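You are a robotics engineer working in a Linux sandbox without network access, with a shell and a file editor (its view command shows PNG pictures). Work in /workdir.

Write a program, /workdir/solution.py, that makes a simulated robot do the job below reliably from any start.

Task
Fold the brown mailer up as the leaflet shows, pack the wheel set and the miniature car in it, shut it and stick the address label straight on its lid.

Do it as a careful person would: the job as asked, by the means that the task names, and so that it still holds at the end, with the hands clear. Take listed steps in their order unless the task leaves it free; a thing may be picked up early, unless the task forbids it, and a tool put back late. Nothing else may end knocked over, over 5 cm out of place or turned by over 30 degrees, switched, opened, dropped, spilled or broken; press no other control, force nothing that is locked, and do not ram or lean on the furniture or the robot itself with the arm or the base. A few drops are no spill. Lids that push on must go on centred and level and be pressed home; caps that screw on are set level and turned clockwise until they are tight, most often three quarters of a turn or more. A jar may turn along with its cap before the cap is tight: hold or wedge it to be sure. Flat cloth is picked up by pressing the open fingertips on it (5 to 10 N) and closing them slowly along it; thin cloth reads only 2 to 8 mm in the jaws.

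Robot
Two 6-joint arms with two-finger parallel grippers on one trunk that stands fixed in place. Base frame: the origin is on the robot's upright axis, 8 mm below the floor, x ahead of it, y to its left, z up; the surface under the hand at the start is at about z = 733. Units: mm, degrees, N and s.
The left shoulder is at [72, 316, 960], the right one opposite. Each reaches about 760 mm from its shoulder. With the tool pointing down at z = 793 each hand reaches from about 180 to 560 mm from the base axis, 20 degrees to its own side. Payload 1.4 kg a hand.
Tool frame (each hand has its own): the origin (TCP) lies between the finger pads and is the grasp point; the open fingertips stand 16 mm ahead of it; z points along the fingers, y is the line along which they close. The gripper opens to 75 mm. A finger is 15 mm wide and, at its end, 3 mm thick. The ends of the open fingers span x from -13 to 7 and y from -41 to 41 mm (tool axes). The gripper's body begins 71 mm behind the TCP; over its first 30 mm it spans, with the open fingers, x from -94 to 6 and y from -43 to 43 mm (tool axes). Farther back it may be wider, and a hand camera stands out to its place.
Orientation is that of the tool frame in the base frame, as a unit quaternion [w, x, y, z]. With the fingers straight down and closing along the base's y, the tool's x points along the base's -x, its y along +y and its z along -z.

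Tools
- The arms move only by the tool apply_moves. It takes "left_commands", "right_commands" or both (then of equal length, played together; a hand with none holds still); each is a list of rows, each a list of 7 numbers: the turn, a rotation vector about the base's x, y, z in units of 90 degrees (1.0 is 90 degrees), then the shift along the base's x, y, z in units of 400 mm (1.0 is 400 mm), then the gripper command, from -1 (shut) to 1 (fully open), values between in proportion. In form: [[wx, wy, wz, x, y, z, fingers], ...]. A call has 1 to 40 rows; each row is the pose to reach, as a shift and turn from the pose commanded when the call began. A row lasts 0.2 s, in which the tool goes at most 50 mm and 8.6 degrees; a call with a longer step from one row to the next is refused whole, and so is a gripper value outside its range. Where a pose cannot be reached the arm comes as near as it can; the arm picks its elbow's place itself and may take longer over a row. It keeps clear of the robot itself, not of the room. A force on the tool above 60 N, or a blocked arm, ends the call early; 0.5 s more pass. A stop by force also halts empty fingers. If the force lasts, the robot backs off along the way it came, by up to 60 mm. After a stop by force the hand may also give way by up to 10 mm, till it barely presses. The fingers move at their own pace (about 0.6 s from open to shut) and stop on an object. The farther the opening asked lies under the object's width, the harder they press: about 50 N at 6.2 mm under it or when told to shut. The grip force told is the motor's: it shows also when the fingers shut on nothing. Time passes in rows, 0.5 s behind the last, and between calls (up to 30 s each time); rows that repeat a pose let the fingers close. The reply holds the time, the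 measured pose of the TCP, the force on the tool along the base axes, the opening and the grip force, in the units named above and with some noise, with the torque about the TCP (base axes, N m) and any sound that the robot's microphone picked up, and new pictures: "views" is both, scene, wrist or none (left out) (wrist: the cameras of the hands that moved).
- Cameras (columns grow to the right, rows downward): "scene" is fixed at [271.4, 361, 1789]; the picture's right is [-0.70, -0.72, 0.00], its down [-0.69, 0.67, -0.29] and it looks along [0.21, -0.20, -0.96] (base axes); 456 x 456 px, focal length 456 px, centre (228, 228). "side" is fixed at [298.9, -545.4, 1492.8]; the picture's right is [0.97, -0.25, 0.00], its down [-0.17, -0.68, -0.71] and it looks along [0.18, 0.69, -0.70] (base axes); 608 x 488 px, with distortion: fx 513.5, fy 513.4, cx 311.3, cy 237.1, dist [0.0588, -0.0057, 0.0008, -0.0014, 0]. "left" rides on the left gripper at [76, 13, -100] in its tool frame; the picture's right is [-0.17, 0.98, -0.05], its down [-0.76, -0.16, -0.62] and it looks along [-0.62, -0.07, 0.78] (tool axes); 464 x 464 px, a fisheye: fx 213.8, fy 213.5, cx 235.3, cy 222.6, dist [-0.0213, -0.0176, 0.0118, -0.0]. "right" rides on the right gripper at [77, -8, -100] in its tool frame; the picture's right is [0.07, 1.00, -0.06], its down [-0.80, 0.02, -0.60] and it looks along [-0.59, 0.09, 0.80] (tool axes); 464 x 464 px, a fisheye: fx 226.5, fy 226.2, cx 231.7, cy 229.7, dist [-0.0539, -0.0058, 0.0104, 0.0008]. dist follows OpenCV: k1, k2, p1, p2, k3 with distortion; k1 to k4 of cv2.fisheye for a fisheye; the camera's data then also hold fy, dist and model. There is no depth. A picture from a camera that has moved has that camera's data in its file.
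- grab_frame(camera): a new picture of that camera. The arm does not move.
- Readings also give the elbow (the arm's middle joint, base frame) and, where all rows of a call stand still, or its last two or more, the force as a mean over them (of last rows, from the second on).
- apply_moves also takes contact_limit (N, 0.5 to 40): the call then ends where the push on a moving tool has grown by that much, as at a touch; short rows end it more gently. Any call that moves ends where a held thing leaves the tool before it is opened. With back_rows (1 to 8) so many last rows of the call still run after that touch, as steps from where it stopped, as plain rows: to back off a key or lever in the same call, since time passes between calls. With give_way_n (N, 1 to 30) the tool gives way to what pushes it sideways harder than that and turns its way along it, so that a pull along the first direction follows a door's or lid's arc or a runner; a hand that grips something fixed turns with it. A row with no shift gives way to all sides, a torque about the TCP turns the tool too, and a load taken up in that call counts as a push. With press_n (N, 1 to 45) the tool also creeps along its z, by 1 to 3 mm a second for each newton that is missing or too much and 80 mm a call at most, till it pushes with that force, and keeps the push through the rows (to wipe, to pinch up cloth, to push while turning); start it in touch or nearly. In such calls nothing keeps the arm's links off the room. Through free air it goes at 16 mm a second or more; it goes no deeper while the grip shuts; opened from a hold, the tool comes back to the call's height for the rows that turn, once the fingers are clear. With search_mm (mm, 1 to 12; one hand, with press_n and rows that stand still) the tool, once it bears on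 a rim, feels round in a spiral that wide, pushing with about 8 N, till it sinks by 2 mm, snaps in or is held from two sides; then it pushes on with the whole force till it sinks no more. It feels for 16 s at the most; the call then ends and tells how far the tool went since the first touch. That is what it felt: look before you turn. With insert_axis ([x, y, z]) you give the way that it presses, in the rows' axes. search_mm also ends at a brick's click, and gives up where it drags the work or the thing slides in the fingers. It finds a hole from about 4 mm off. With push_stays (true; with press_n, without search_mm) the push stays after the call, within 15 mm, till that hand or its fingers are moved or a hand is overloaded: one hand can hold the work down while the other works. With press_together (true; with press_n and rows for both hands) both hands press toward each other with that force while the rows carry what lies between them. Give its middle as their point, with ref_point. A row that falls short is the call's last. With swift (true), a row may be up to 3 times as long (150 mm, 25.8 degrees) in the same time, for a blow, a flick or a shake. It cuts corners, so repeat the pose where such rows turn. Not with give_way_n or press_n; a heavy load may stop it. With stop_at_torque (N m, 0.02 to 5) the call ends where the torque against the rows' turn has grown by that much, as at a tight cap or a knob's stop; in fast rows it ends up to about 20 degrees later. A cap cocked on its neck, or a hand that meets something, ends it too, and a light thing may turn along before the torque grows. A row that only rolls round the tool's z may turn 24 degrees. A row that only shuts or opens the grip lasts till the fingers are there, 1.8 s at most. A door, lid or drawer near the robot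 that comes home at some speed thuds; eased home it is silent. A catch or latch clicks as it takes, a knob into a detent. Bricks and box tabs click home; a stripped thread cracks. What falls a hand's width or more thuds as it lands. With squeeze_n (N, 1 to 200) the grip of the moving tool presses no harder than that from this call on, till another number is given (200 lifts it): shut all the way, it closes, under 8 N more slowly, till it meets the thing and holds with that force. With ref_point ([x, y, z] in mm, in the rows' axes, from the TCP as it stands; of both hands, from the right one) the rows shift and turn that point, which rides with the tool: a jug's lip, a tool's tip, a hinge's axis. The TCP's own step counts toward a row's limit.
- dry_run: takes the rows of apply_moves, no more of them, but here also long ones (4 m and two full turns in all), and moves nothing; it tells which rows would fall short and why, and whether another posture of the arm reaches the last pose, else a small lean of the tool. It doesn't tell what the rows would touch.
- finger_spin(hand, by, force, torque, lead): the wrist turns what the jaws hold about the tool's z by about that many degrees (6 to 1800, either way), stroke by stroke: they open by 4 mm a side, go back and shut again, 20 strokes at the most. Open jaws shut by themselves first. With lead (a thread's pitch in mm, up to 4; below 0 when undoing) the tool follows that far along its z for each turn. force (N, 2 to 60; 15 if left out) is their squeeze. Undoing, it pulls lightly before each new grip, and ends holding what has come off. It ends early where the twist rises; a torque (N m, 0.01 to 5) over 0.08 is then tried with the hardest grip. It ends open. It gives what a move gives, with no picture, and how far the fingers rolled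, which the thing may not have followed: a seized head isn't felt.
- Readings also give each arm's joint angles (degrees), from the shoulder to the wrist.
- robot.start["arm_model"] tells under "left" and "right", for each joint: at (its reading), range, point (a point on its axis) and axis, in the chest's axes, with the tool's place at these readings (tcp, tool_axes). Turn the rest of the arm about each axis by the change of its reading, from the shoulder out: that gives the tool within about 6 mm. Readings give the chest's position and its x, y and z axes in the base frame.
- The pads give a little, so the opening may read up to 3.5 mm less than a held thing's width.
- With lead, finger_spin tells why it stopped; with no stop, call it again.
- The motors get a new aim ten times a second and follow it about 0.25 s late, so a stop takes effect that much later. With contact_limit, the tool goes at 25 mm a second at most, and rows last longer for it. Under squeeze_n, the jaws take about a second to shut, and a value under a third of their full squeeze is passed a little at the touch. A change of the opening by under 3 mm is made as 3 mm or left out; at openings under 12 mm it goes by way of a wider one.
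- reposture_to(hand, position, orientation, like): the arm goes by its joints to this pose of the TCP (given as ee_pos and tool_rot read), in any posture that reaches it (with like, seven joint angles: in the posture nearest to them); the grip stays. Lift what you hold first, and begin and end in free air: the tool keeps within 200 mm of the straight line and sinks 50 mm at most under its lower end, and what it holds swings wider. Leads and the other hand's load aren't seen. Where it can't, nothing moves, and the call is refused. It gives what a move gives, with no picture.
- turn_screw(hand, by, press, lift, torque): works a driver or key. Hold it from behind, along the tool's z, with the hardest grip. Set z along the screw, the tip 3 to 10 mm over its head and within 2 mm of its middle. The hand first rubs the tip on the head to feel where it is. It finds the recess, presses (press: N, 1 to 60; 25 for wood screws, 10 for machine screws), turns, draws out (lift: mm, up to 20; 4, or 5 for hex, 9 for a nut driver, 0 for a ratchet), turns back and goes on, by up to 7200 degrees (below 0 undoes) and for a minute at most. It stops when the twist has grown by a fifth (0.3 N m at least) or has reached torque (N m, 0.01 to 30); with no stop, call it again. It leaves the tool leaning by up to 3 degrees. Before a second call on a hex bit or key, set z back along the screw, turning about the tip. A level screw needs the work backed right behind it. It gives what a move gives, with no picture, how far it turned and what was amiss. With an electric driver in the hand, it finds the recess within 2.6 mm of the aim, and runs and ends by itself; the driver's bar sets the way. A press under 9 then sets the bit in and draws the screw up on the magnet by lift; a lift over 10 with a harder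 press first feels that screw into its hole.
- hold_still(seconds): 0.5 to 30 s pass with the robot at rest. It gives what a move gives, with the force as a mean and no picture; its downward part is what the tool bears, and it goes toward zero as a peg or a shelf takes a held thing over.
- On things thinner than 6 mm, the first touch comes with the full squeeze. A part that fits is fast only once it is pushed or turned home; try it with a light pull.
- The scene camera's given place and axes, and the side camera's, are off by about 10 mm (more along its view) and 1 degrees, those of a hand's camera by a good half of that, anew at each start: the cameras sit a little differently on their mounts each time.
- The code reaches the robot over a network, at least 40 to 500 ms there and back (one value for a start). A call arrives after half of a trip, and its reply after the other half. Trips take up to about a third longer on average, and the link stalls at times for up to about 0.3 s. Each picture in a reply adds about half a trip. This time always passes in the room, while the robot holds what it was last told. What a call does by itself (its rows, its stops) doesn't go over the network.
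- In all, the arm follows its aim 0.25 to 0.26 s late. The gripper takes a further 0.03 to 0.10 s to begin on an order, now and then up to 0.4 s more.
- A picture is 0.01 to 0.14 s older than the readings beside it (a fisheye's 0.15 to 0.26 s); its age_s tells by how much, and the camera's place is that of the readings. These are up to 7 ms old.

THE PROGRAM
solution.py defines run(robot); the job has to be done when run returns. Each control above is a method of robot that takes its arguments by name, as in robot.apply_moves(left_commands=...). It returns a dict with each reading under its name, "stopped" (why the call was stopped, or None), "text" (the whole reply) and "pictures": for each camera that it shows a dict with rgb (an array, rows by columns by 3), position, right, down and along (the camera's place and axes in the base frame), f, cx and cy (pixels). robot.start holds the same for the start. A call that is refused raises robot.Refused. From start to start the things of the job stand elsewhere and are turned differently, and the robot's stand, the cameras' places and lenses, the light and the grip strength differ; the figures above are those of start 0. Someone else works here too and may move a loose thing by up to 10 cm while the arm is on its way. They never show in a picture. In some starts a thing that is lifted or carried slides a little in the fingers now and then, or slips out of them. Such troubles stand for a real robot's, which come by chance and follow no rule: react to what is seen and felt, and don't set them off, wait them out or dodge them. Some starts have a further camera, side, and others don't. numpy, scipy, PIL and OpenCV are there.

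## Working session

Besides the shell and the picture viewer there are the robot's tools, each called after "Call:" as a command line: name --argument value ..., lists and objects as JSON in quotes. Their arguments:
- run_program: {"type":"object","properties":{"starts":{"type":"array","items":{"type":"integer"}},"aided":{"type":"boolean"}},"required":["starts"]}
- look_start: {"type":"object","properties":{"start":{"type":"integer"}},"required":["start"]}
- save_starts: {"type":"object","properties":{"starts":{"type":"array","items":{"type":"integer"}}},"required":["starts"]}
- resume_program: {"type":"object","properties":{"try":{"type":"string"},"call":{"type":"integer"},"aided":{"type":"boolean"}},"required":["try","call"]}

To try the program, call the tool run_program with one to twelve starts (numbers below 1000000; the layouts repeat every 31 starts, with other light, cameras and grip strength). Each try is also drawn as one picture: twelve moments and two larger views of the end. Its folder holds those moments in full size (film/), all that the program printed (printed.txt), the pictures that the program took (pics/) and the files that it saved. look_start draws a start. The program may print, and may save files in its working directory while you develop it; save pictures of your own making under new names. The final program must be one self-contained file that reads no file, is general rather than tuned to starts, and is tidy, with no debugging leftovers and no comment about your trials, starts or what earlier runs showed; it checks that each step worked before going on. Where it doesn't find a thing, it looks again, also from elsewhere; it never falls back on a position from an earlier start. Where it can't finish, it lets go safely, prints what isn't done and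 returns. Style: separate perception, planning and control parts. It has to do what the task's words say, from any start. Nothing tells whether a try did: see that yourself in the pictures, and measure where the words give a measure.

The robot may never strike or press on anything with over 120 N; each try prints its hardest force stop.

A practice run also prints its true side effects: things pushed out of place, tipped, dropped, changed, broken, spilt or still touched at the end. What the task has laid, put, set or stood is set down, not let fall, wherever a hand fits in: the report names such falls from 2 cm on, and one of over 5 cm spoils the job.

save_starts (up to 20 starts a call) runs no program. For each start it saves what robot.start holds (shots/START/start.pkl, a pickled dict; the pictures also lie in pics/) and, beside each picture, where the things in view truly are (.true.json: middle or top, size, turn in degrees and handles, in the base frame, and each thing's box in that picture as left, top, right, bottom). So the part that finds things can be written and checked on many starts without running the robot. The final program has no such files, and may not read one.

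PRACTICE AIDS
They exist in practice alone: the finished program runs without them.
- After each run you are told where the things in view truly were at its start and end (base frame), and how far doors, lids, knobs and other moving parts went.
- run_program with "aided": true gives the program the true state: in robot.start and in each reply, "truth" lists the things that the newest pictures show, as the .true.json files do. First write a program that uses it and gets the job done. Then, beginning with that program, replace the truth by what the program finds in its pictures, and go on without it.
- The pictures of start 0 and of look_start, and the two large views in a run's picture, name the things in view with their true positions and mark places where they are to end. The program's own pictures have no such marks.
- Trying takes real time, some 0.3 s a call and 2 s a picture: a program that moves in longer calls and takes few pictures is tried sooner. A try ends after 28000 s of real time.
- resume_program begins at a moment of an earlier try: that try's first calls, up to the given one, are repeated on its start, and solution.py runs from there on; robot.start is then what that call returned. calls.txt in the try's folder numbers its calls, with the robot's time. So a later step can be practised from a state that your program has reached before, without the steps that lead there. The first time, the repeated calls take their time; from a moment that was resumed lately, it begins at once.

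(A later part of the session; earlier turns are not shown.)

```bash
cd /workdir && cat src/54_*.py src/56_*.py src/60_*.py
```

```text
# =====================================================================================================
# Planning: the goods and the label
# =====================================================================================================

PACKING_LEAN, GRASP_HEIGHT = 30.0, 7.0
PACKING_PLACES = {WHEEL_SET: 24.0, CAR: -34.0}


class Grasp:
    """The left fingers across a good, leaning along it toward the camera's side."""

    def __init__(self, good, yaw, lean, roll=0.0):
        self.lean, self.opening = lean, min(OPEN, good.size[1] + 28)
        tip = pointing((-3, 0, GRASP_HEIGHT + abs(sin(roll)) * self.opening / 3), X, (lean, 0))
        self.hold = Pose(tip.p, turn(roll * X) @ tip.R)
        self.pose = level_pose(*good.pose.p, yaw) @ self.hold


def plan_grasp(arm, good, others, reserve):
    """The squarest grasp that the arm reaches with room for the fingers, one that leans enough for packing first; or None."""
    options = [(abs(lean - PACKING_LEAN) + 100 * (lean < PACKING_LEAN) + abs(skew) + 2 * abs(roll), good.pose.yaw + flip + skew, lean, roll)
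               for lean, flip, skew, roll in product((0, 10, 20, 30, 36, 42, 48), (0, 180), (0, -8, 8, -16, 16), (0, -5, 5, -10, 10))]
    for _, *angles in sorted(options):
        grasp = Grasp(good, *angles)
        if min(arm.reserves(grasp.pose.shifted(w * Z)).min() for w in (0, 50)) > reserve:
            for grasp.opening in (grasp.opening, good.size[1] + 14):
                if all(other.distance(grasp.pose @ gripper_hull(grasp.opening)).min() > 2 for other in others):
                    return grasp
    return None


def take_good(grasp):
    return [Move(LEFT, [Step(grasp.pose.shifted(60 * Z), grasp.opening)], FAST), Move(LEFT, [grasp.pose], BRISK, rest=1),
            Move(LEFT, [Step(grasp.pose, 0)], rest=5, squeeze_n=20)]


def set_good_down(pose, width):
    return [Move(LEFT, [pose.shifted(2 * Z)], rest=1, carrying=True), Move(LEFT, [Step(pose, 0, -3 * Z)], rest=1),
            Move(LEFT, [Step(pose.shifted(2 * Z), min(OPEN, width + 12))], rest=3, snap=True, squeeze_n=FULL_SQUEEZE),
            Move(LEFT, [pose.shifted(50 * Z), pose.shifted(85 * Z)], BRISK)]


def packing_pose(name, grasp):
    return level_pose(PACKING_PLACES[name], 1.3 * (grasp.lean - PACKING_LEAN) - 4, CARD, -90) @ grasp.hold


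def way_into_box(start, inside):
    """Round the left end of the box and over its end wall, in the box's frame."""
    round_the_end = [Pose((min(start.p[0], -230), start.p[1], 40), start.R)] if start.p[1] > 0 else []
    over = ((-210, -10, 60), (-160, -15, 92), (inside.p[0], -15, 92), inside.p + 45 * Z)
    return [start.shifted(33 * Z), *round_the_end, *[Pose(point, inside.R) for point in over]]


def rake(good):
    """Draws a good that lies too far off for a grasp toward the left shoulder."""
    homeward = unit((arm_foot(LEFT) - good.pose.p) * (1, 1, 0))
    behind = np.max((good.pose.p - good.footprint()) @ homeward)
    tip = pointing(good.pose.p - (behind + 24) * homeward + 6 * Z, np.cross(homeward, Z), 50 * homeward)
    return [Move(LEFT, [Step(tip.shifted(45 * Z), 0)], FAST), Move(LEFT, [tip, tip.shifted(110 * homeward)]),
            Move(LEFT, [tip.shifted(100 * homeward + 60 * Z)], BRISK)]


LABEL_PLACE = Pose((0, 0, 63))
PINCH_POINT = vec(0, -27, 0)


class Pinch:
    """The right fingers on the label's free end: the camera on one side, the hand swung aside in the plane of the jaws.

    Its moves are given in the frame of the label as it lies flat, on the feeder or on the lid.
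    """

    def __init__(self, side, swing, tilt):
        self.tilt, self.lowest = tilt, 12 + 0.3 * max(side * swing, 0)
        self.awkwardness = abs(swing) / 3 + tilt / 2 - 2 * side
        self.hold = pointing(PINCH_POINT, side * X, (0, -90)) @ Pose(R=turn(side * swing * Y))

    @staticmethod
    def label_at(v, w, tilt):
        return Pose((0, v, w), turn(-tilt * X)) @ Pose(-PINCH_POINT)

    def at(self, v, w, tilt, grip=0.0):
        """The lower fingertip at this place."""
        return Step(self.label_at(v, w, tilt) @ self.hold.shifted(grip / 2 * Z), grip)

    def peel(self):
        """The lower finger comes up from under the overhang, so that the label bends and isn't pushed end on."""
        under = 4 + 12 * sin(self.tilt) / cos(self.tilt)
        wide = (under + 9) / cos(self.tilt)
        return [Move(RIGHT, [self.at(-38, 40, self.tilt, wide)], FAST), Move(RIGHT, [self.at(-46, 5, self.tilt, wide)], BRISK),
                Move(RIGHT, [self.at(v, -under, self.tilt, wide) for v in (-44, -28)], rest=1),
                Move(RIGHT, [self.at(-16 - 10 * cos(self.tilt), 10 * sin(self.tilt), self.tilt)], CREEP, rest=4, squeeze_n=FULL_SQUEEZE),
                Move(RIGHT, [self.at(-28, 55, self.tilt)], CREEP), Move(RIGHT, [self.at(-28, 95, self.tilt)])]

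    def show(self):
        return [Move(RIGHT, [self.at(-15, 62, 32)], BRISK, rest=4)]

    def lay(self):
        path = [self.at(PINCH_POINT[1] + w ** 2 / 120, w, 27 + w / 8) for w in np.linspace(42, self.lowest, 4)]
        return [Move(RIGHT, path, rest=1)]

    def leave(self):
        path = [self.at(PINCH_POINT[1] + self.lowest ** 2 / 120 - back, self.lowest, 28, 8) for back in (0, 24)]
        return [Move(RIGHT, path[:1], rest=3), Move(RIGHT, path[1:], CREEP), Move(RIGHT, [path[1].pose.shifted((130, 10, 50))], BRISK)]

    def correct(self, seen):
        """Takes in where the label is seen while it is shown; gives how far it sat askew in the fingers."""
        aside, ahead, *_, skew = difference(self.shown, seen)
        self.hold = level_pose(aside, ahead, 0, skew).inverse() @ self.hold
        return abs(skew)

    shown = label_at(-15, 62, 36)


def plan_pinch(arm, label, places):
    """The squarest pinch that the arm reaches on the feeder and at one of the places where the label may have to go."""
    def lack(moves, frame):
        return max(JOINT_RESERVE + 2 - min(arm.reserves(frame @ step.pose).min() for move in moves for step in move.steps), 0)

    def cost(pinch):
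        return pinch.awkwardness + 5 * (lack(pinch.peel()[1:-1], label) + min(lack(pinch.lay() + pinch.leave()[:2], place) for place in places))

    return min((Pinch(*values) for values in product((1, -1), range(-60, 61, 10), (32, 40, 48, 55))), key=cost)


def press_label(u, v, lean):
    def at(w, force=0.0):
        return Step(pointing((u, v, w), NEAR_SIDE, (lean, 0)), 0, -force * Z)

    return [Move(LEFT, [at(18)], BRISK), Move(LEFT, [at(0), at(0, 8)], rest=2), Move(LEFT, [at(0), at(18)], BRISK)]


PIN_LABEL = press_label(0, 28, -25)[:2]
SMOOTH_LABEL = [move for u, v in ((0, 33), (0, 20), (0, 7), (0, -7), (0, -20), (0, -33), (20, -33), (20, 0), (20, 33), (-20, 33), (-20, 0), (-20, -33))
                for move in press_label(u, v, -15)]


# =====================================================================================================
# Planning: where on the table each part of the work is done, and how the flat blank gets there
# =====================================================================================================

FLAT_OUTLINE = np.vstack(Mailer(Pose()).rims())
BALANCE_POINT = vec(0, 55, 0)


class Workload:
    """What a series of moves asks of the mailer's place: reach, free room, and table under it."""

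    def __init__(self, moves, shapes, x, y, yaw):
        self.usual, self.tcps = level_pose(x, y, USUAL_TABLE_HEIGHT, yaw), {}
        for hand in HANDS:
            steps = [step for move in moves if move.hand == hand and move.options['speed'] < FAST for step in move.steps]
            tcps = [step.pose @ Pose(-TCP_TO_TIP) for step in steps] + [self.lead(hand, step) for step in steps if step.push.any()]
            self.tcps[hand] = np.array([tcp.p for tcp in tcps]), np.array([tcp.R for tcp in tcps])
        steps = [step for move in moves for step in move.steps]
        hull = np.vstack([step.pose @ np.vstack([gripper_hull(step.grip or 0), CAMERA_HULL]) for step in steps]
                         + [rim for angles in shapes for rim in Mailer(Pose(), angles).rims()])
        self.hull = 10 * np.unique(np.round(hull / 10), axis=0)
        self.feet = np.array([step.pose @ (0, side * (step.grip or 0) / 2, 0) for step in steps for side in (-1, 1)
                              if step.pose.p[2] < 10 and step.push[2] < -1] + [(u, v, 0) for u in (-70, 70) for v in (-50, 50)])

    def lead(self, hand, step):
        """Where the TCP has to be sent for the soft arm to give a step's push."""
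        step = step.within(self.usual)
        q = arm_joints(hand, step.pose @ -TCP_TO_TIP, step.pose.R)
        torques = push_torques(hand, q, step.pose @ (0, 0, -step.behind), step.push)
        return self.usual.inverse() @ arm_chain(hand, q + torques * (JOINT_GIVE + 1 / JOINT_STIFFNESS))[0]

    def cost(self, pose, table):
        short = np.concatenate([np.maximum(7 - reserves(hand, pose @ p, pose.R @ R).min(axis=1), 0)
                                for hand, (p, R) in self.tcps.items()])
        distance, angle = self.usual.gap(pose)
        return (0.3 * short.max() + 3 * short.mean() + max(20 - table.clearance(pose @ self.hull).min(), 0)
                + max(15 - table.margin(pose @ self.feet).min(), 0) + (distance / 80) ** 2 + (angle / 12) ** 2)


def workloads(pinch):
    walls_up = {'front': 90, 'back': 90}
    rolled = {hand: {hand + ' ' + panel: 90 for panel in ('front ear', 'back ear', 'outer', 'top', 'inner')} for hand in HANDS}

    def end_wall(hand):
        return prise(hand, 'inner') + fold_ear(hand, 'back') + fold_ear(hand, 'front') + roll_end_wall(hand, True) + square_end_wall(hand)

    walls = (prise(LEFT, 'flap') + prise(RIGHT, 'front') + HOLD_FOR_LID + take_flap() + swing_lid() + set_back_wall(1)
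             + HOLD_FOR_FRONT_WALL + set_front_wall(1) + GRIP_FOR_TURNING)
    packing = [packing_pose(name, Grasp(Block(Pose(), (75, 50, 20)), 0, PACKING_LEAN)) for name in PACKING_PLACES]
    packing = ([Move(LEFT, packing)] + crease_flap(0, 0)
               + [move for hand in HANDS for move in HOLD_BY_FRONT_WALL[hand] + crease_wing(hand)])
    closing = shut_lid() + [Move(move.hand, [step.within(LABEL_PLACE) for step in move.steps]) for move in pinch.lay() + PIN_LABEL + pinch.leave()[:2]]
    box = {**walls_up, **rolled[LEFT], **rolled[RIGHT]}
    return {'long walls': Workload(walls, [{}], 400, 0, CROSSWISE),
            LEFT: Workload(GRIP_FOR_TURNING + HOLD_FOR_EARS + HOLD_FOR_ROLLING + end_wall(LEFT) + draw_walls_in(LEFT), [walls_up], 420, 0, FACING),
            RIGHT: Workload(HOLD_BY_LEFT_WALL + end_wall(RIGHT), [{**walls_up, **rolled[LEFT]}], 420, 20, FACING),
            'packing': Workload(packing, [box], 420, 20, FACING),
            'closing': Workload(GRIP_FOR_TURNING + closing, [box], 440, 20, FACING)}


def plan_stations(loads, table):
    """A pose of the mailer for each workload; one that follows another keeps its pose unless a shift pays."""
    places = list(product(range(380, 561, 20), range(-100, 261, 20), range(-20, 41, 10)))
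    poses = {name: [level_pose(x, y, table.pose.p[2], load.usual.yaw + skew) for x, y, skew in places] for name, load in loads.items()}
    costs = {name: np.array([load.cost(pose, table) for pose in poses[name]]) for name, load in loads.items()}
    first, *later = loads
    groupings = [np.split(np.array(later, object), 1 + np.flatnonzero(shifts)) for shifts in product((0, 1), repeat=len(later) - 1)]
    best = min(groupings, key=lambda groups: sum(3 + sum(costs[name] for name in group).min() for group in groups))
    return {name: poses[name][np.argmin(sum(costs[member] for member in group))] for group in [[first]] + best for name in group}


class Cage:
    """Two facing nooks of the flat blank; with a fingertip in each, it has to follow the hands."""

    def __init__(self, left, right, risk):
        self.nooks, self.risk = {LEFT: left, RIGHT: right}, risk

    @staticmethod
    def stance(hand, tips):
        """For fingertips at these places: the way to the shoulder, the camera's side, and the lean that the reach asks for."""
        homeward = (arm_foot(hand) - tips) * (1, 1, 0)
        return unit(homeward), SIDE[hand] * np.cross(unit(homeward), Z), np.interp(np.linalg.norm(homeward, axis=-1), [420, 660], [0, 50])

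    def step(self, hand, blank, w, gap=1.0, down=0.0):
        """The fingertip's edge stays level where the hand leans, or it would ride up onto the card."""
        nook = self.nooks[hand]
        homeward, outward, lean = self.stance(hand, blank @ nook)
        axes = pointing(Z, outward, lean * homeward).R
        tip = nook + np.sign(nook) * (gap + np.abs(blank.R.T @ axes) @ (7, 2.4, 0)) + w * Z
        return Step(Pose(blank @ tip, axes), 0, -down * Z)

    def tolls(self, placed, table):
        """By how much the hands lack reach, room or table under them, for each pose of the blank."""
        lacks, arms = [], []
        for hand, nook in self.nooks.items():
            tips = placed(nook + 12 * np.sign(nook))
            homeward, outward, lean = self.stance(hand, tips)
            reach = np.linalg.norm((tips - arm_foot(hand))[..., :2], axis=-1)
            lacks += [(reach - 560) / 20, reach - 640, 240 - reach, 245 - tips[..., 0], 24 - table.margin(tips), 35 - table.clearance(tips),
                      35 - table.clearance(tips + lean[..., None] * (2 * homeward + 1.5 * outward))]
            arms.append([tips + share * (arm_foot(hand) - tips) * (1, 1, 0) for share in (0, 0.2, 0.4)])
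        lacks.append((235 - np.min([np.linalg.norm(left - right, axis=-1) for left, right in product(*arms)], axis=0)) / 2)
        return self.risk + toll(lacks)


def toll(lacks):
    return sum(np.maximum(lack / 5, 0) ** 2 for lack in lacks)


def cages():
    ear_and_wall, ear_and_wing, wing_and_flap = vec(135, HALF_DEPTH, 0), vec(102, 115, 0), vec(WING_HINGE, 210, 0)
    return [Cage(*(nook * (end, 1, 1), ear_and_wall * (-end, -1, 1))[::order], risk)
            for nook, risk in ((ear_and_wall, 0), (wing_and_flap, 1), (ear_and_wing, 1)) for end in (-1, 1) for order in (1, -1)]


def plan_strokes(start, goal, table):
    """Cages, each with a stretch of poses, that slide the flat blank to its goal past the feeder and without tipping it."""
    new_grip, all_cages = 12.0, cages()
    dx, dy, turned = np.meshgrid(np.arange(-200, 241, 20), np.arange(-320, 341, 20), np.arange(0, 360, 6), indexing='ij')
    x, y, yaw = goal.p[0] + dx, goal.p[1] + dy, goal.yaw + turned

    def placed(point):
        spots = x + 1j * y + np.exp(1j * np.radians(yaw)) * complex(*point[:2])
        return np.stack([spots.real, spots.imag, np.full(x.shape, start.p[2])], axis=-1)

    room = np.min([table.clearance(placed(point)) for point in FLAT_OUTLINE if np.hypot(*point[:2]) > 110], axis=0)
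    tolls = 1 + np.hypot(dx, dy) / 300 + toll([20 - room, 60 - table.margin(placed(BALANCE_POINT))])
    tolls = np.array([tolls + cage.tolls(placed, table) for cage in all_cages])
    there = (dx == 0) & (dy == 0) & (turned == 0)
    to_go = np.where(there, tolls, np.inf)
    for _ in range(90):
        to_go = np.minimum(to_go, tolls + minimum_filter(np.minimum(to_go, to_go.min(axis=0) + tolls + new_grip), (1, 3, 3, 3),
                                                         mode=3 * ['nearest'] + ['wrap']))
    cell = np.unravel_index(np.argmin(np.hypot(x - start.p[0], y - start.p[1]) + np.abs(wrap(yaw - start.yaw))), x.shape)
    strokes, pose = [], start
    while not there[cell]:
        cage, poses = np.argmin([costs[cell] for costs in to_go]), [pose]
        onward = np.minimum(to_go[cage], to_go.min(axis=0) + tolls[cage] + new_grip)
        while onward[cell] == to_go[cage][cell] and not there[cell]:
            near = np.ravel_multi_index(np.add(cell, list(product((0, -1, 1), repeat=3))).T, x.shape, ('clip', 'clip', 'wrap'))
            cell = np.unravel_index(near[np.argmin(onward.flat[near])], x.shape)
            pose = level_pose(x[cell], y[cell], start.p[2], yaw[cell])
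            poses.append(pose)
        strokes.append((all_cages[cage], poses))
    return strokes


def plan_parking(good, others, swept, table):
    """The nearest free place for a good, with its length toward the left shoulder."""
    spots = level_grid(level_pose(450, 300, table.pose.p[2], 0), 250, 450, 20).reshape(-1, 3)
    reach = np.linalg.norm((spots - arm_foot(LEFT))[:, :2], axis=1)
    room = np.min([swept.query(spots[:, :2])[0] - 65, table.margin(spots) - 55, table.clearance(spots) - 70, 610 - reach, reach - 290]
                  + [other.distance(spots) - 80 for other in others], axis=0)
    spot = spots[np.argmax(np.minimum(room, 15) - 0.03 * np.linalg.norm(spots - good.pose.p, axis=1))]
    return level_pose(*spot, bearing(arm_foot(LEFT) - spot))


# =====================================================================================================
# Control
# =====================================================================================================

ROW_TIME, MAX_ROWS, ROW_LIMITS = 0.2, 40, (49.0, 8.2)


class Hand:
    """One arm: what it was told and what it reads. Poses are those of the point between the fingertips."""

    def __init__(self, name, reply):
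        self.name = name
        self.errors = ArmErrors(name)
        self.heading, self.torque = np.zeros(6), np.zeros(6)
        self.read(reply)
        self.step = Step(self.tip, min(self.width, OPEN))
        self.take_reading_as_aim()
        self.in_doubt = False

    def read(self, reply):
        w, x, y, z = reply[self.name + '_tool_rot']
        self.reading = Pose(reply[self.name + '_ee_pos'], Rotation.from_quat([x, y, z, w]).as_matrix())
        self.q = arm_joints(self.name, self.reading.p, self.reading.R)
        self.width = reply[self.name + '_grip_width']
        self.force = np.array(reply[self.name + '_contact_force'])

    def take_reading_as_aim(self):
        self.command, self.torque, self.in_doubt = self.reading, np.zeros(6), True
        self.recalibrate(self.errors)

    def recalibrate(self, errors):
        self.errors = errors
        self.step = Step(self.tip, self.step.grip)
        self.aimed_q = self.errors.true_joints(self.aim)

    @property
    def aim(self):
        return self.step.pose

    @property
    def loaded_q(self):
        return self.q - JOINT_GIVE * self.torque

    @property
    def tip(self):
        return self.errors.true_tcp(self.loaded_q, self.heading) @ Pose(TCP_TO_TIP)

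    def halfway(self, start, goal):
        """The middle of a wide turn, on the side on which the wrist can make it."""
        step = start.toward(goal, 0.5)
        q = sum(self.errors.true_joints(self.errors.within_reach(end.pose)) for end in (start, goal)) / 2
        return Step(Pose(step.pose.p, arm_chain(self.name, q)[0].R), step.grip)

    def command_for(self, step):
        """The TCP pose to ask for: each joint is led by its friction and by the torque that the push needs."""
        q = self.errors.true_joints(self.errors.within_reach(step.pose))
        self.heading, self.aimed_q = np.clip(self.heading + (q - self.aimed_q) / 0.4, -1, 1), q
        self.torque = push_torques(self.name, q, step.pose @ (0, 0, -step.behind), step.push)
        q = q - self.errors.joint_errors(gravity_torques(self.name, q), self.heading) + JOINT_GIVE * self.torque
        self.step = step
        self.command = arm_chain(self.name, q + JOINT_FRICTION * self.heading + self.torque / JOINT_STIFFNESS)[0]
        return Step(self.command, step.grip)


class Arms:
    """Plays fingertip paths on one or both arms."""

    def __init__(self, robot):
        self.robot, self.sounds = robot, ''
        self.hands = {name: Hand(name, robot.start) for name in HANDS}

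    def __getitem__(self, name):
        return self.hands[name]

    def move(self, paths, speed=BRISK, rest=0, snap=False, views=None, carrying=False, **options):
        """paths: for each hand a list of steps or poses; the lists are played in step.

        Card that slips through the fingers stops a call too; unless something is being carried the path goes on.
        """
        for name in paths if snap else ():
            last = self[name].step
            self[name].step = Step(last.pose, paths[name][0].grip, last.push, last.behind)
        states = {name: dict(vars(hand)) for name, hand in self.hands.items()}
        try:
            return self.follow(paths, speed, rest, views, carrying, options)
        except (self.robot.Refused, Failure) as error:
            for name, hand in self.hands.items():
                if hand.reading is states[name]['reading']:
                    vars(hand).update(states[name])
                else:
                    hand.take_reading_as_aim()
            raise Mishap(str(error))

    def follow(self, paths, speed, rest, views, carrying, options):
        before = {name: Step(self[name].command, self[name].step.grip) for name in HANDS}
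        goals = [{name: self[name].command_for(steps[name]) for name in paths} for steps in self.sample(paths, speed, rest)]
        origin = before
        while True:
            goals = self.within_limits(origin, goals)
            pictures = {'views': views} if views and len(goals) <= MAX_ROWS else {}
            reply = self.play(origin, goals[:MAX_ROWS], **options, **pictures)
            stopped = reply['stopped']
            if stopped and ('left the tool' not in stopped or carrying):
                for hand in self.hands.values():
                    hand.take_reading_as_aim()
                raise Mishap(stopped)
            if stopped:
                origin = {name: Step(self[name].reading, {**before, **goals[0]}[name].grip) for name in HANDS}
                row = int(re.search(r'row (\d+)', stopped).group(1))
                goals = [{**before, **goal} for goal in goals[min(row, len(goals)) - 1:]]
            elif len(goals) > MAX_ROWS:
                origin, goals = goals[MAX_ROWS - 1], goals[MAX_ROWS:]
            else:
                return reply

    @staticmethod
    def within_limits(origin, goals):
        rows = [origin]
        for goal in goals:
            last = rows[-1]
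            count = 1 + int(max(max(np.divide(last[name].pose.gap(goal[name].pose), ROW_LIMITS)) for name in goal))
            rows += [{name: last[name].toward(goal[name], k / count) for name in goal} for k in range(1, count + 1)]
        return rows[1:]

    def sample(self, paths, speed, rest):
        now = {name: self[name].step for name in paths}
        rows = []
        for index in range(max(map(len, paths.values()))):
            goal = dict(now)
            for name, path in paths.items():
                if index < len(path):
                    step = path[index] if isinstance(path[index], Step) else Step(path[index])
                    goal[name] = Step(step.pose, now[name].grip if step.grip is None else step.grip, step.push, step.behind)
            if max(now[name].pose.gap(goal[name].pose)[1] for name in paths) > 100:
                halfway = {name: self[name].halfway(now[name], goal[name]) for name in paths}
                rows += self.stretch(now, halfway, speed)
                now = halfway
            rows += self.stretch(now, goal, speed)
            now = goal
        return rows + rows[-1:] * rest

    @staticmethod
    def stretch(start, goal, speed):
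        limits = (speed * ROW_TIME, min(7.0, speed * ROW_TIME * 0.6), 5.0)
        sizes = [(*start[name].pose.gap(goal[name].pose), np.linalg.norm(goal[name].push - start[name].push)) for name in goal]
        count = max(1, int(np.ceil(np.divide(sizes, limits).max() - 1e-6)))
        return [{name: start[name].toward(goal[name], k / count) for name in goal} for k in range(1, count + 1)]

    def play(self, origin, commands, **options):
        def row(start, step):
            return np.r_[turn_vector(step.pose.R @ start.R.T) / 90, (step.pose.p - start.p) / 400,
                         np.clip(2 * step.grip / OPEN - 1, -1, 1)].tolist()

        rows = {name + '_commands': [row(origin[name].pose, steps[name]) for steps in commands] for name in commands[0]}
        reply = self.robot.apply_moves(**rows, **options)
        self.take(reply)
        if 'out of reach' in reply['text']:
            raise Failure('a hand could not reach its place')
        return reply

    def take(self, reply):
        self.sounds += ''.join(re.findall('heard.*', reply['text']))
        for hand in self.hands.values():
            hand.read(reply)
            hand.in_doubt |= bool(reply['stopped'])

    def settle(self, name):
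        """After a stop the commanded pose is known only roughly; in free air it can be set anew."""
        hand = self[name]
        if hand.in_doubt:
            x, y, z, w = Rotation.from_matrix(hand.command.R).as_quat()
            with suppress(self.robot.Refused):
                reply = self.robot.reposture_to(hand=name, position=hand.command.p.tolist(), orientation=[w, x, y, z])
                hand.in_doubt = False
                self.take(reply)
```

```bash
cd /workdir && sed -n 1,270p src/70_*.py
```

```text
# =====================================================================================================
# The job: looking and moving
# =====================================================================================================

class Worker:
    """Knows the arms and what has been seen so far; looks at things and plays moves."""

    def __init__(self, robot):
        self.robot, self.arms = robot, Arms(robot)
        self.calibration, self.palettes = Calibration(), {}
        self.mailer, self.table, self.goods = None, None, {}
        self.hold = None

    @property
    def table_height(self):
        return self.mailer.pose.p[2] if self.mailer else USUAL_TABLE_HEIGHT

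    def play(self, moves, frame=None):
        for move in moves:
            self.arms.move({move.hand: [step.within(frame or self.mailer.pose) for step in move.steps]}, **move.options)
            if self.arms[move.hand].tip.gap(self.arms[move.hand].aim)[0] > 25:
                raise Mishap('the %s hand did not get to its place' % move.hand)

    def retire(self, *hands):
        self.arms.move({hand: [Step(resting(hand, self.table_height), 0)] for hand in hands}, FAST)

    def let_go(self, hand, height=95, grip=None):
        """Eases off, opens to the given width and rises to that height over the table."""
        pose = self.arms[hand].aim
        self.arms.move({hand: [pose, Step(pose, grip)]}, SLOW, rest=2 if grip else 0, squeeze_n=FULL_SQUEEZE)
        self.arms.move({hand: [pose.shifted(max(self.table_height + height - pose.p[2], 0) * Z)]}, BRISK)

    def take_hold(self, moves):
        """Holds the mailer in this way, unless it is held so already."""
        if self.hold is not moves:
            self.release_hold()
            self.play(moves)
            self.hold = moves

    def release_hold(self, height=95):
        if self.hold:
            pinching = any('squeeze_n' in move.options for move in self.hold)
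            hand, self.hold = self.hold[0].hand, None
            self.let_go(hand, height, 36 if pinching else None)

    @staticmethod
    def tries(complaint, count=3):
        yield from range(count)
        raise Failure(complaint)

    @contextmanager
    def guarded(self):
        """After a mishap both hands come clear, so that the step can be looked at and tried again."""
        try:
            yield
        except Mishap as mishap:
            print('Backing off:', mishap)
            self.come_clear()

    def come_clear(self):
        self.hold = None
        for hand in HANDS:
            with suppress(Mishap):
                self.let_go(hand, 130, min(OPEN, self.arms[hand].width + 25))
        for hand in HANDS + HANDS[:1]:
            with suppress(Mishap):
                self.retire(hand)
                self.arms.settle(hand)

    def look(self, views):
        """Takes the hands to these poses and gives their pictures."""
        if any(self.arms[hand].in_doubt for hand in views):
            self.arms.move({hand: [pose] for hand, pose in views.items()}, FAST)
            for hand in views:
                self.arms.settle(hand)
        reply = self.arms.move({hand: [Step(pose, 0)] for hand, pose in views.items()}, FAST, rest=2, views='wrist')
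        return [self.picture(hand, reply) for hand in views]

    def picture(self, hand, reply=None):
        if not reply or hand not in reply['pictures']:
            reply = self.robot.grab_frame(camera=hand)
        return Picture(reply['pictures'][hand], self.arms[hand])

    def look_down_at(self, hand, target, distance, lean=15):
        homeward = unit((arm_foot(hand) - target)[:2])
        return self.look({hand: viewing(self.arms[hand].errors, target, distance, homeward, -lean * homeward)})[0]

    def inspect(self, hands, target, expected=None, spread=25):
        """Measures the mailer anew; the panels in `expected` have been bent to about these angles."""
        expected = expected or {}
        before = {name: int(self.mailer.angles.get(name, 0)) for name in expected}
        ranges = {name: (min(before[name], angle - spread), max(before[name], angle + spread)) for name, angle in expected.items()}
        for attempt in self.tries('the mailer could not be made out'):
            pictures = self.look({hand: viewing(self.arms[hand].errors, self.mailer.pose @ target, 210 + 35 * attempt, -X,
                                                (-12 - 8 * attempt, (28 - 4 * attempt) * SIDE[hand])) for hand in hands})
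            fit = self.fit(pictures, self.mailer.folded(expected), ranges)
            if fit.good:
                self.mailer = fit.mailer
                return self.mailer.angles

    def fit(self, pictures, expected, ranges):
        return MailerFit(pictures, self.palettes, expected, ranges)

    def sight_blank(self, picture):
        """A sighting of the flat blank, near where it is thought to be or else anywhere; None if it doesn't show."""
        for search in (False, True) if picture.hand in self.palettes else (True,):
            blank = search_blank(picture, self.table_height) if search else self.mailer
            palette = self.palettes.get(picture.hand) or Palette(picture, blank)
            sighting = Sighting(picture, palette, blank)
            if sighting.good:
                self.palettes[picture.hand], self.mailer = palette, blank
                return sighting
        return None

    def find_blank(self):
        for hand, x, y in ((RIGHT, 440, 20), (LEFT, 460, 180), (RIGHT, 420, -160), (LEFT, 560, 60)):
            self.retire(OTHER[hand])
            if self.sight_blank(self.look_down_at(hand, vec(x, y, self.table_height), 300)):
                return
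        raise Failure('the flat mailer was not found')

    def calibrate(self, views, distance):
        """Looks at the flat blank from many sides; this tells the errors of the arms and where it lies."""
        for _ in self.tries('the pictures of the flat mailer do not agree'):
            pictures, sightings = [], []
            for hand in (RIGHT, LEFT):
                self.retire(OTHER[hand])
                for view in calibration_views(self.arms[hand].errors, self.mailer, views, distance):
                    with self.guarded():
                        pictures += self.look({hand: view})
                        sightings.append(self.sight_blank(pictures[-1]))
            shift = self.calibration.add(self.mailer.pose, [sighting for sighting in sightings if sighting])
            if shift:
                break
            self.find_blank()
        self.mailer = Mailer(self.calibration.places[-1])
        for hand in HANDS:
            self.arms[hand].recalibrate(self.calibration.errors[hand])
        for picture in pictures:
            picture.pose = picture.posture.camera_pose(self.calibration.errors[picture.hand])
        for thing in [self.table, self.table.feeder, *self.goods.values()] if self.table else ():
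            thing.pose = shift @ thing.pose
        return pictures

    def locate_feeder(self, near):
        for attempt in self.tries('the label feeder was not found', 4):
            spot = near + ((0, 0, 0), (0, 0, 0), (80, -120, 0), (-60, -150, 0))[attempt]
            picture = self.look_down_at(RIGHT, spot + FEEDER_SIZE[2] * Z, 200 if attempt else 170)
            feeder, score = search_feeder([picture], self.palettes, spot, 260)
            if score > 0.45:
                return feeder

    def locate_label(self):
        for attempt in self.tries('there is no label on the feeder'):
            self.table.feeder = self.locate_feeder(self.table.feeder.pose.p)
            guess = self.table.feeder.pose @ Pose(LABEL_ON_FEEDER)
            label, share = fit_label(self.look_down_at(RIGHT, guess.p, 90 + 30 * attempt, 0), guess)
            if share > 0.5:
                return label

    def sight_label(self, expected):
        """The label against its place on the lid, or None; seen from over the middle, a bend doesn't seem a skew."""
        for height in (170, 200):
            picture, = self.look({LEFT: self.mailer.pose @ pointing((46, 70, height), (-0.6, -0.8))})
            fit = self.fit([picture], self.mailer, {})
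            place = (fit.mailer if fit.good else self.mailer).pose @ LABEL_PLACE
            label, share = fit_label(picture, place @ expected)
            print('label', difference(place @ expected, label), share)
            if share > 0.55:
                return place.inverse() @ label
        return None

    def locate_good(self, name):
        """Looks closely at where a good was last seen, and round the left of the table if it isn't there."""
        spots = [self.table.pose @ spot for spot in ((130, -150, 0), (360, -150, 0), (130, -400, 0), (360, -400, 0), (200, -600, 0))]
        spots = ([self.goods[name].pose.p] if name in self.goods else []) + spots
        for _ in self.tries('the %s was not found' % name, len(spots)):
            spot = spots.pop(0)
            height = 280 if np.linalg.norm(spot - self.mailer.pose.p) < 240 and self.mailer.angles else 170
            good = find_good(name, self.look_down_at(LEFT, spot, height), self.palettes[LEFT], self.table, spot, 250)
            if good:
                self.goods[name] = good
                if np.linalg.norm(good.pose.p - spot) < 60:
                    return good
                spots.insert(0, good.pose.p)


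# =====================================================================================================
# The job: its steps
# =====================================================================================================

class Job(Worker):
    def __init__(self, robot):
        super().__init__(robot)
        self.loads, self.stations = {}, {}

    def survey(self):
        self.find_blank()
        pictures = self.calibrate(FIRST_VIEWS, 250)
        pictures.append(self.look_down_at(LEFT, self.mailer.pose.p + (40, 300, 0), 260))
        feeder = self.locate_feeder(search_feeder(pictures, self.palettes, self.mailer.pose.p + (60, -350, 0), 320)[0].pose.p)
        self.table = find_table(pictures, self.palettes, self.mailer, feeder)
        self.plan()
        for name in PACKING_PLACES:
            for picture in pictures[::-1]:
                good = find_good(name, picture, self.palettes[picture.hand], self.table, self.table.pose @ (230, -250, 0), 330)
                if good:
                    self.goods[name] = good
                    break
            else:
                self.locate_good(name)

    def plan(self):
        places = [level_pose(x, y, self.table_height, yaw) @ LABEL_PLACE for x, y, yaw in ((430, 80, FACING), (460, 140, FACING + 10))]
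        self.loads = workloads(plan_pinch(self.arms[RIGHT].errors, self.table.feeder.pose @ Pose(LABEL_ON_FEEDER), places))
        self.stations = plan_stations(self.loads, self.table)

    def others(self, name):
        return [good for other, good in self.goods.items() if other != name]

    def pick_up(self, name):
        """Takes a good in the left hand and lifts it a little."""
        reserve = JOINT_RESERVE
        for _ in self.tries('the %s could not be picked up' % name, 6):
            good = self.locate_good(name)
            grasp = plan_grasp(self.arms[LEFT].errors, good, self.others(name), reserve)
            with self.guarded():
                if not grasp:
                    self.play(rake(good), Pose())
                    continue
                self.play(take_good(grasp), Pose())
                if self.arms[LEFT].width > 0.5 * good.size[1]:
                    self.arms.move({LEFT: [grasp.pose.shifted(15 * Z)]}, SLOW, carrying=True)
                    return grasp
                self.let_go(LEFT, grip=grasp.opening)
            reserve += 1

    def carry(self, path, goal):
        """Carries the held good along a path and sets it down."""
        self.arms.move({LEFT: path}, BRISK, carrying=True)
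        if self.arms[LEFT].width < 10:
            raise Mishap('the hand is empty')
        self.play(set_good_down(goal, self.arms[LEFT].width), Pose())

    def swept(self, route=()):
        """Where on the table the mailer or a hand will pass."""
        hulls = [self.stations[name] @ load.hull[load.hull[:, 2] < 35] for name, load in self.loads.items()]
        return cKDTree(np.vstack([pose @ FLAT_OUTLINE for pose in route] + hulls)[:, :2])

    def park(self, name, grasp, swept):
        place = plan_parking(self.goods[name], self.others(name), swept, self.table)
        with self.guarded():
            self.carry([pose.shifted(28 * Z) for pose in (grasp.pose, place @ grasp.hold)], place @ grasp.hold)
            self.goods[name].pose = place

    def clear_the_way(self, route):
        swept = self.swept(route)
        for _ in self.tries('the goods could not be set aside', 6):
            blocking = [name for name, good in self.goods.items() if swept.query(good.footprint()[:, :2])[0].min() < 14]
            if not blocking:
                return
            name = min(blocking, key=lambda name: np.linalg.norm(self.goods[name].pose.p - arm_foot(LEFT)))
            self.retire(RIGHT)
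            self.park(name, self.pick_up(name), swept)
            self.locate_good(name)

    def is_at(self, station):
        """Whether the mailer stands about as well as at a station."""
```

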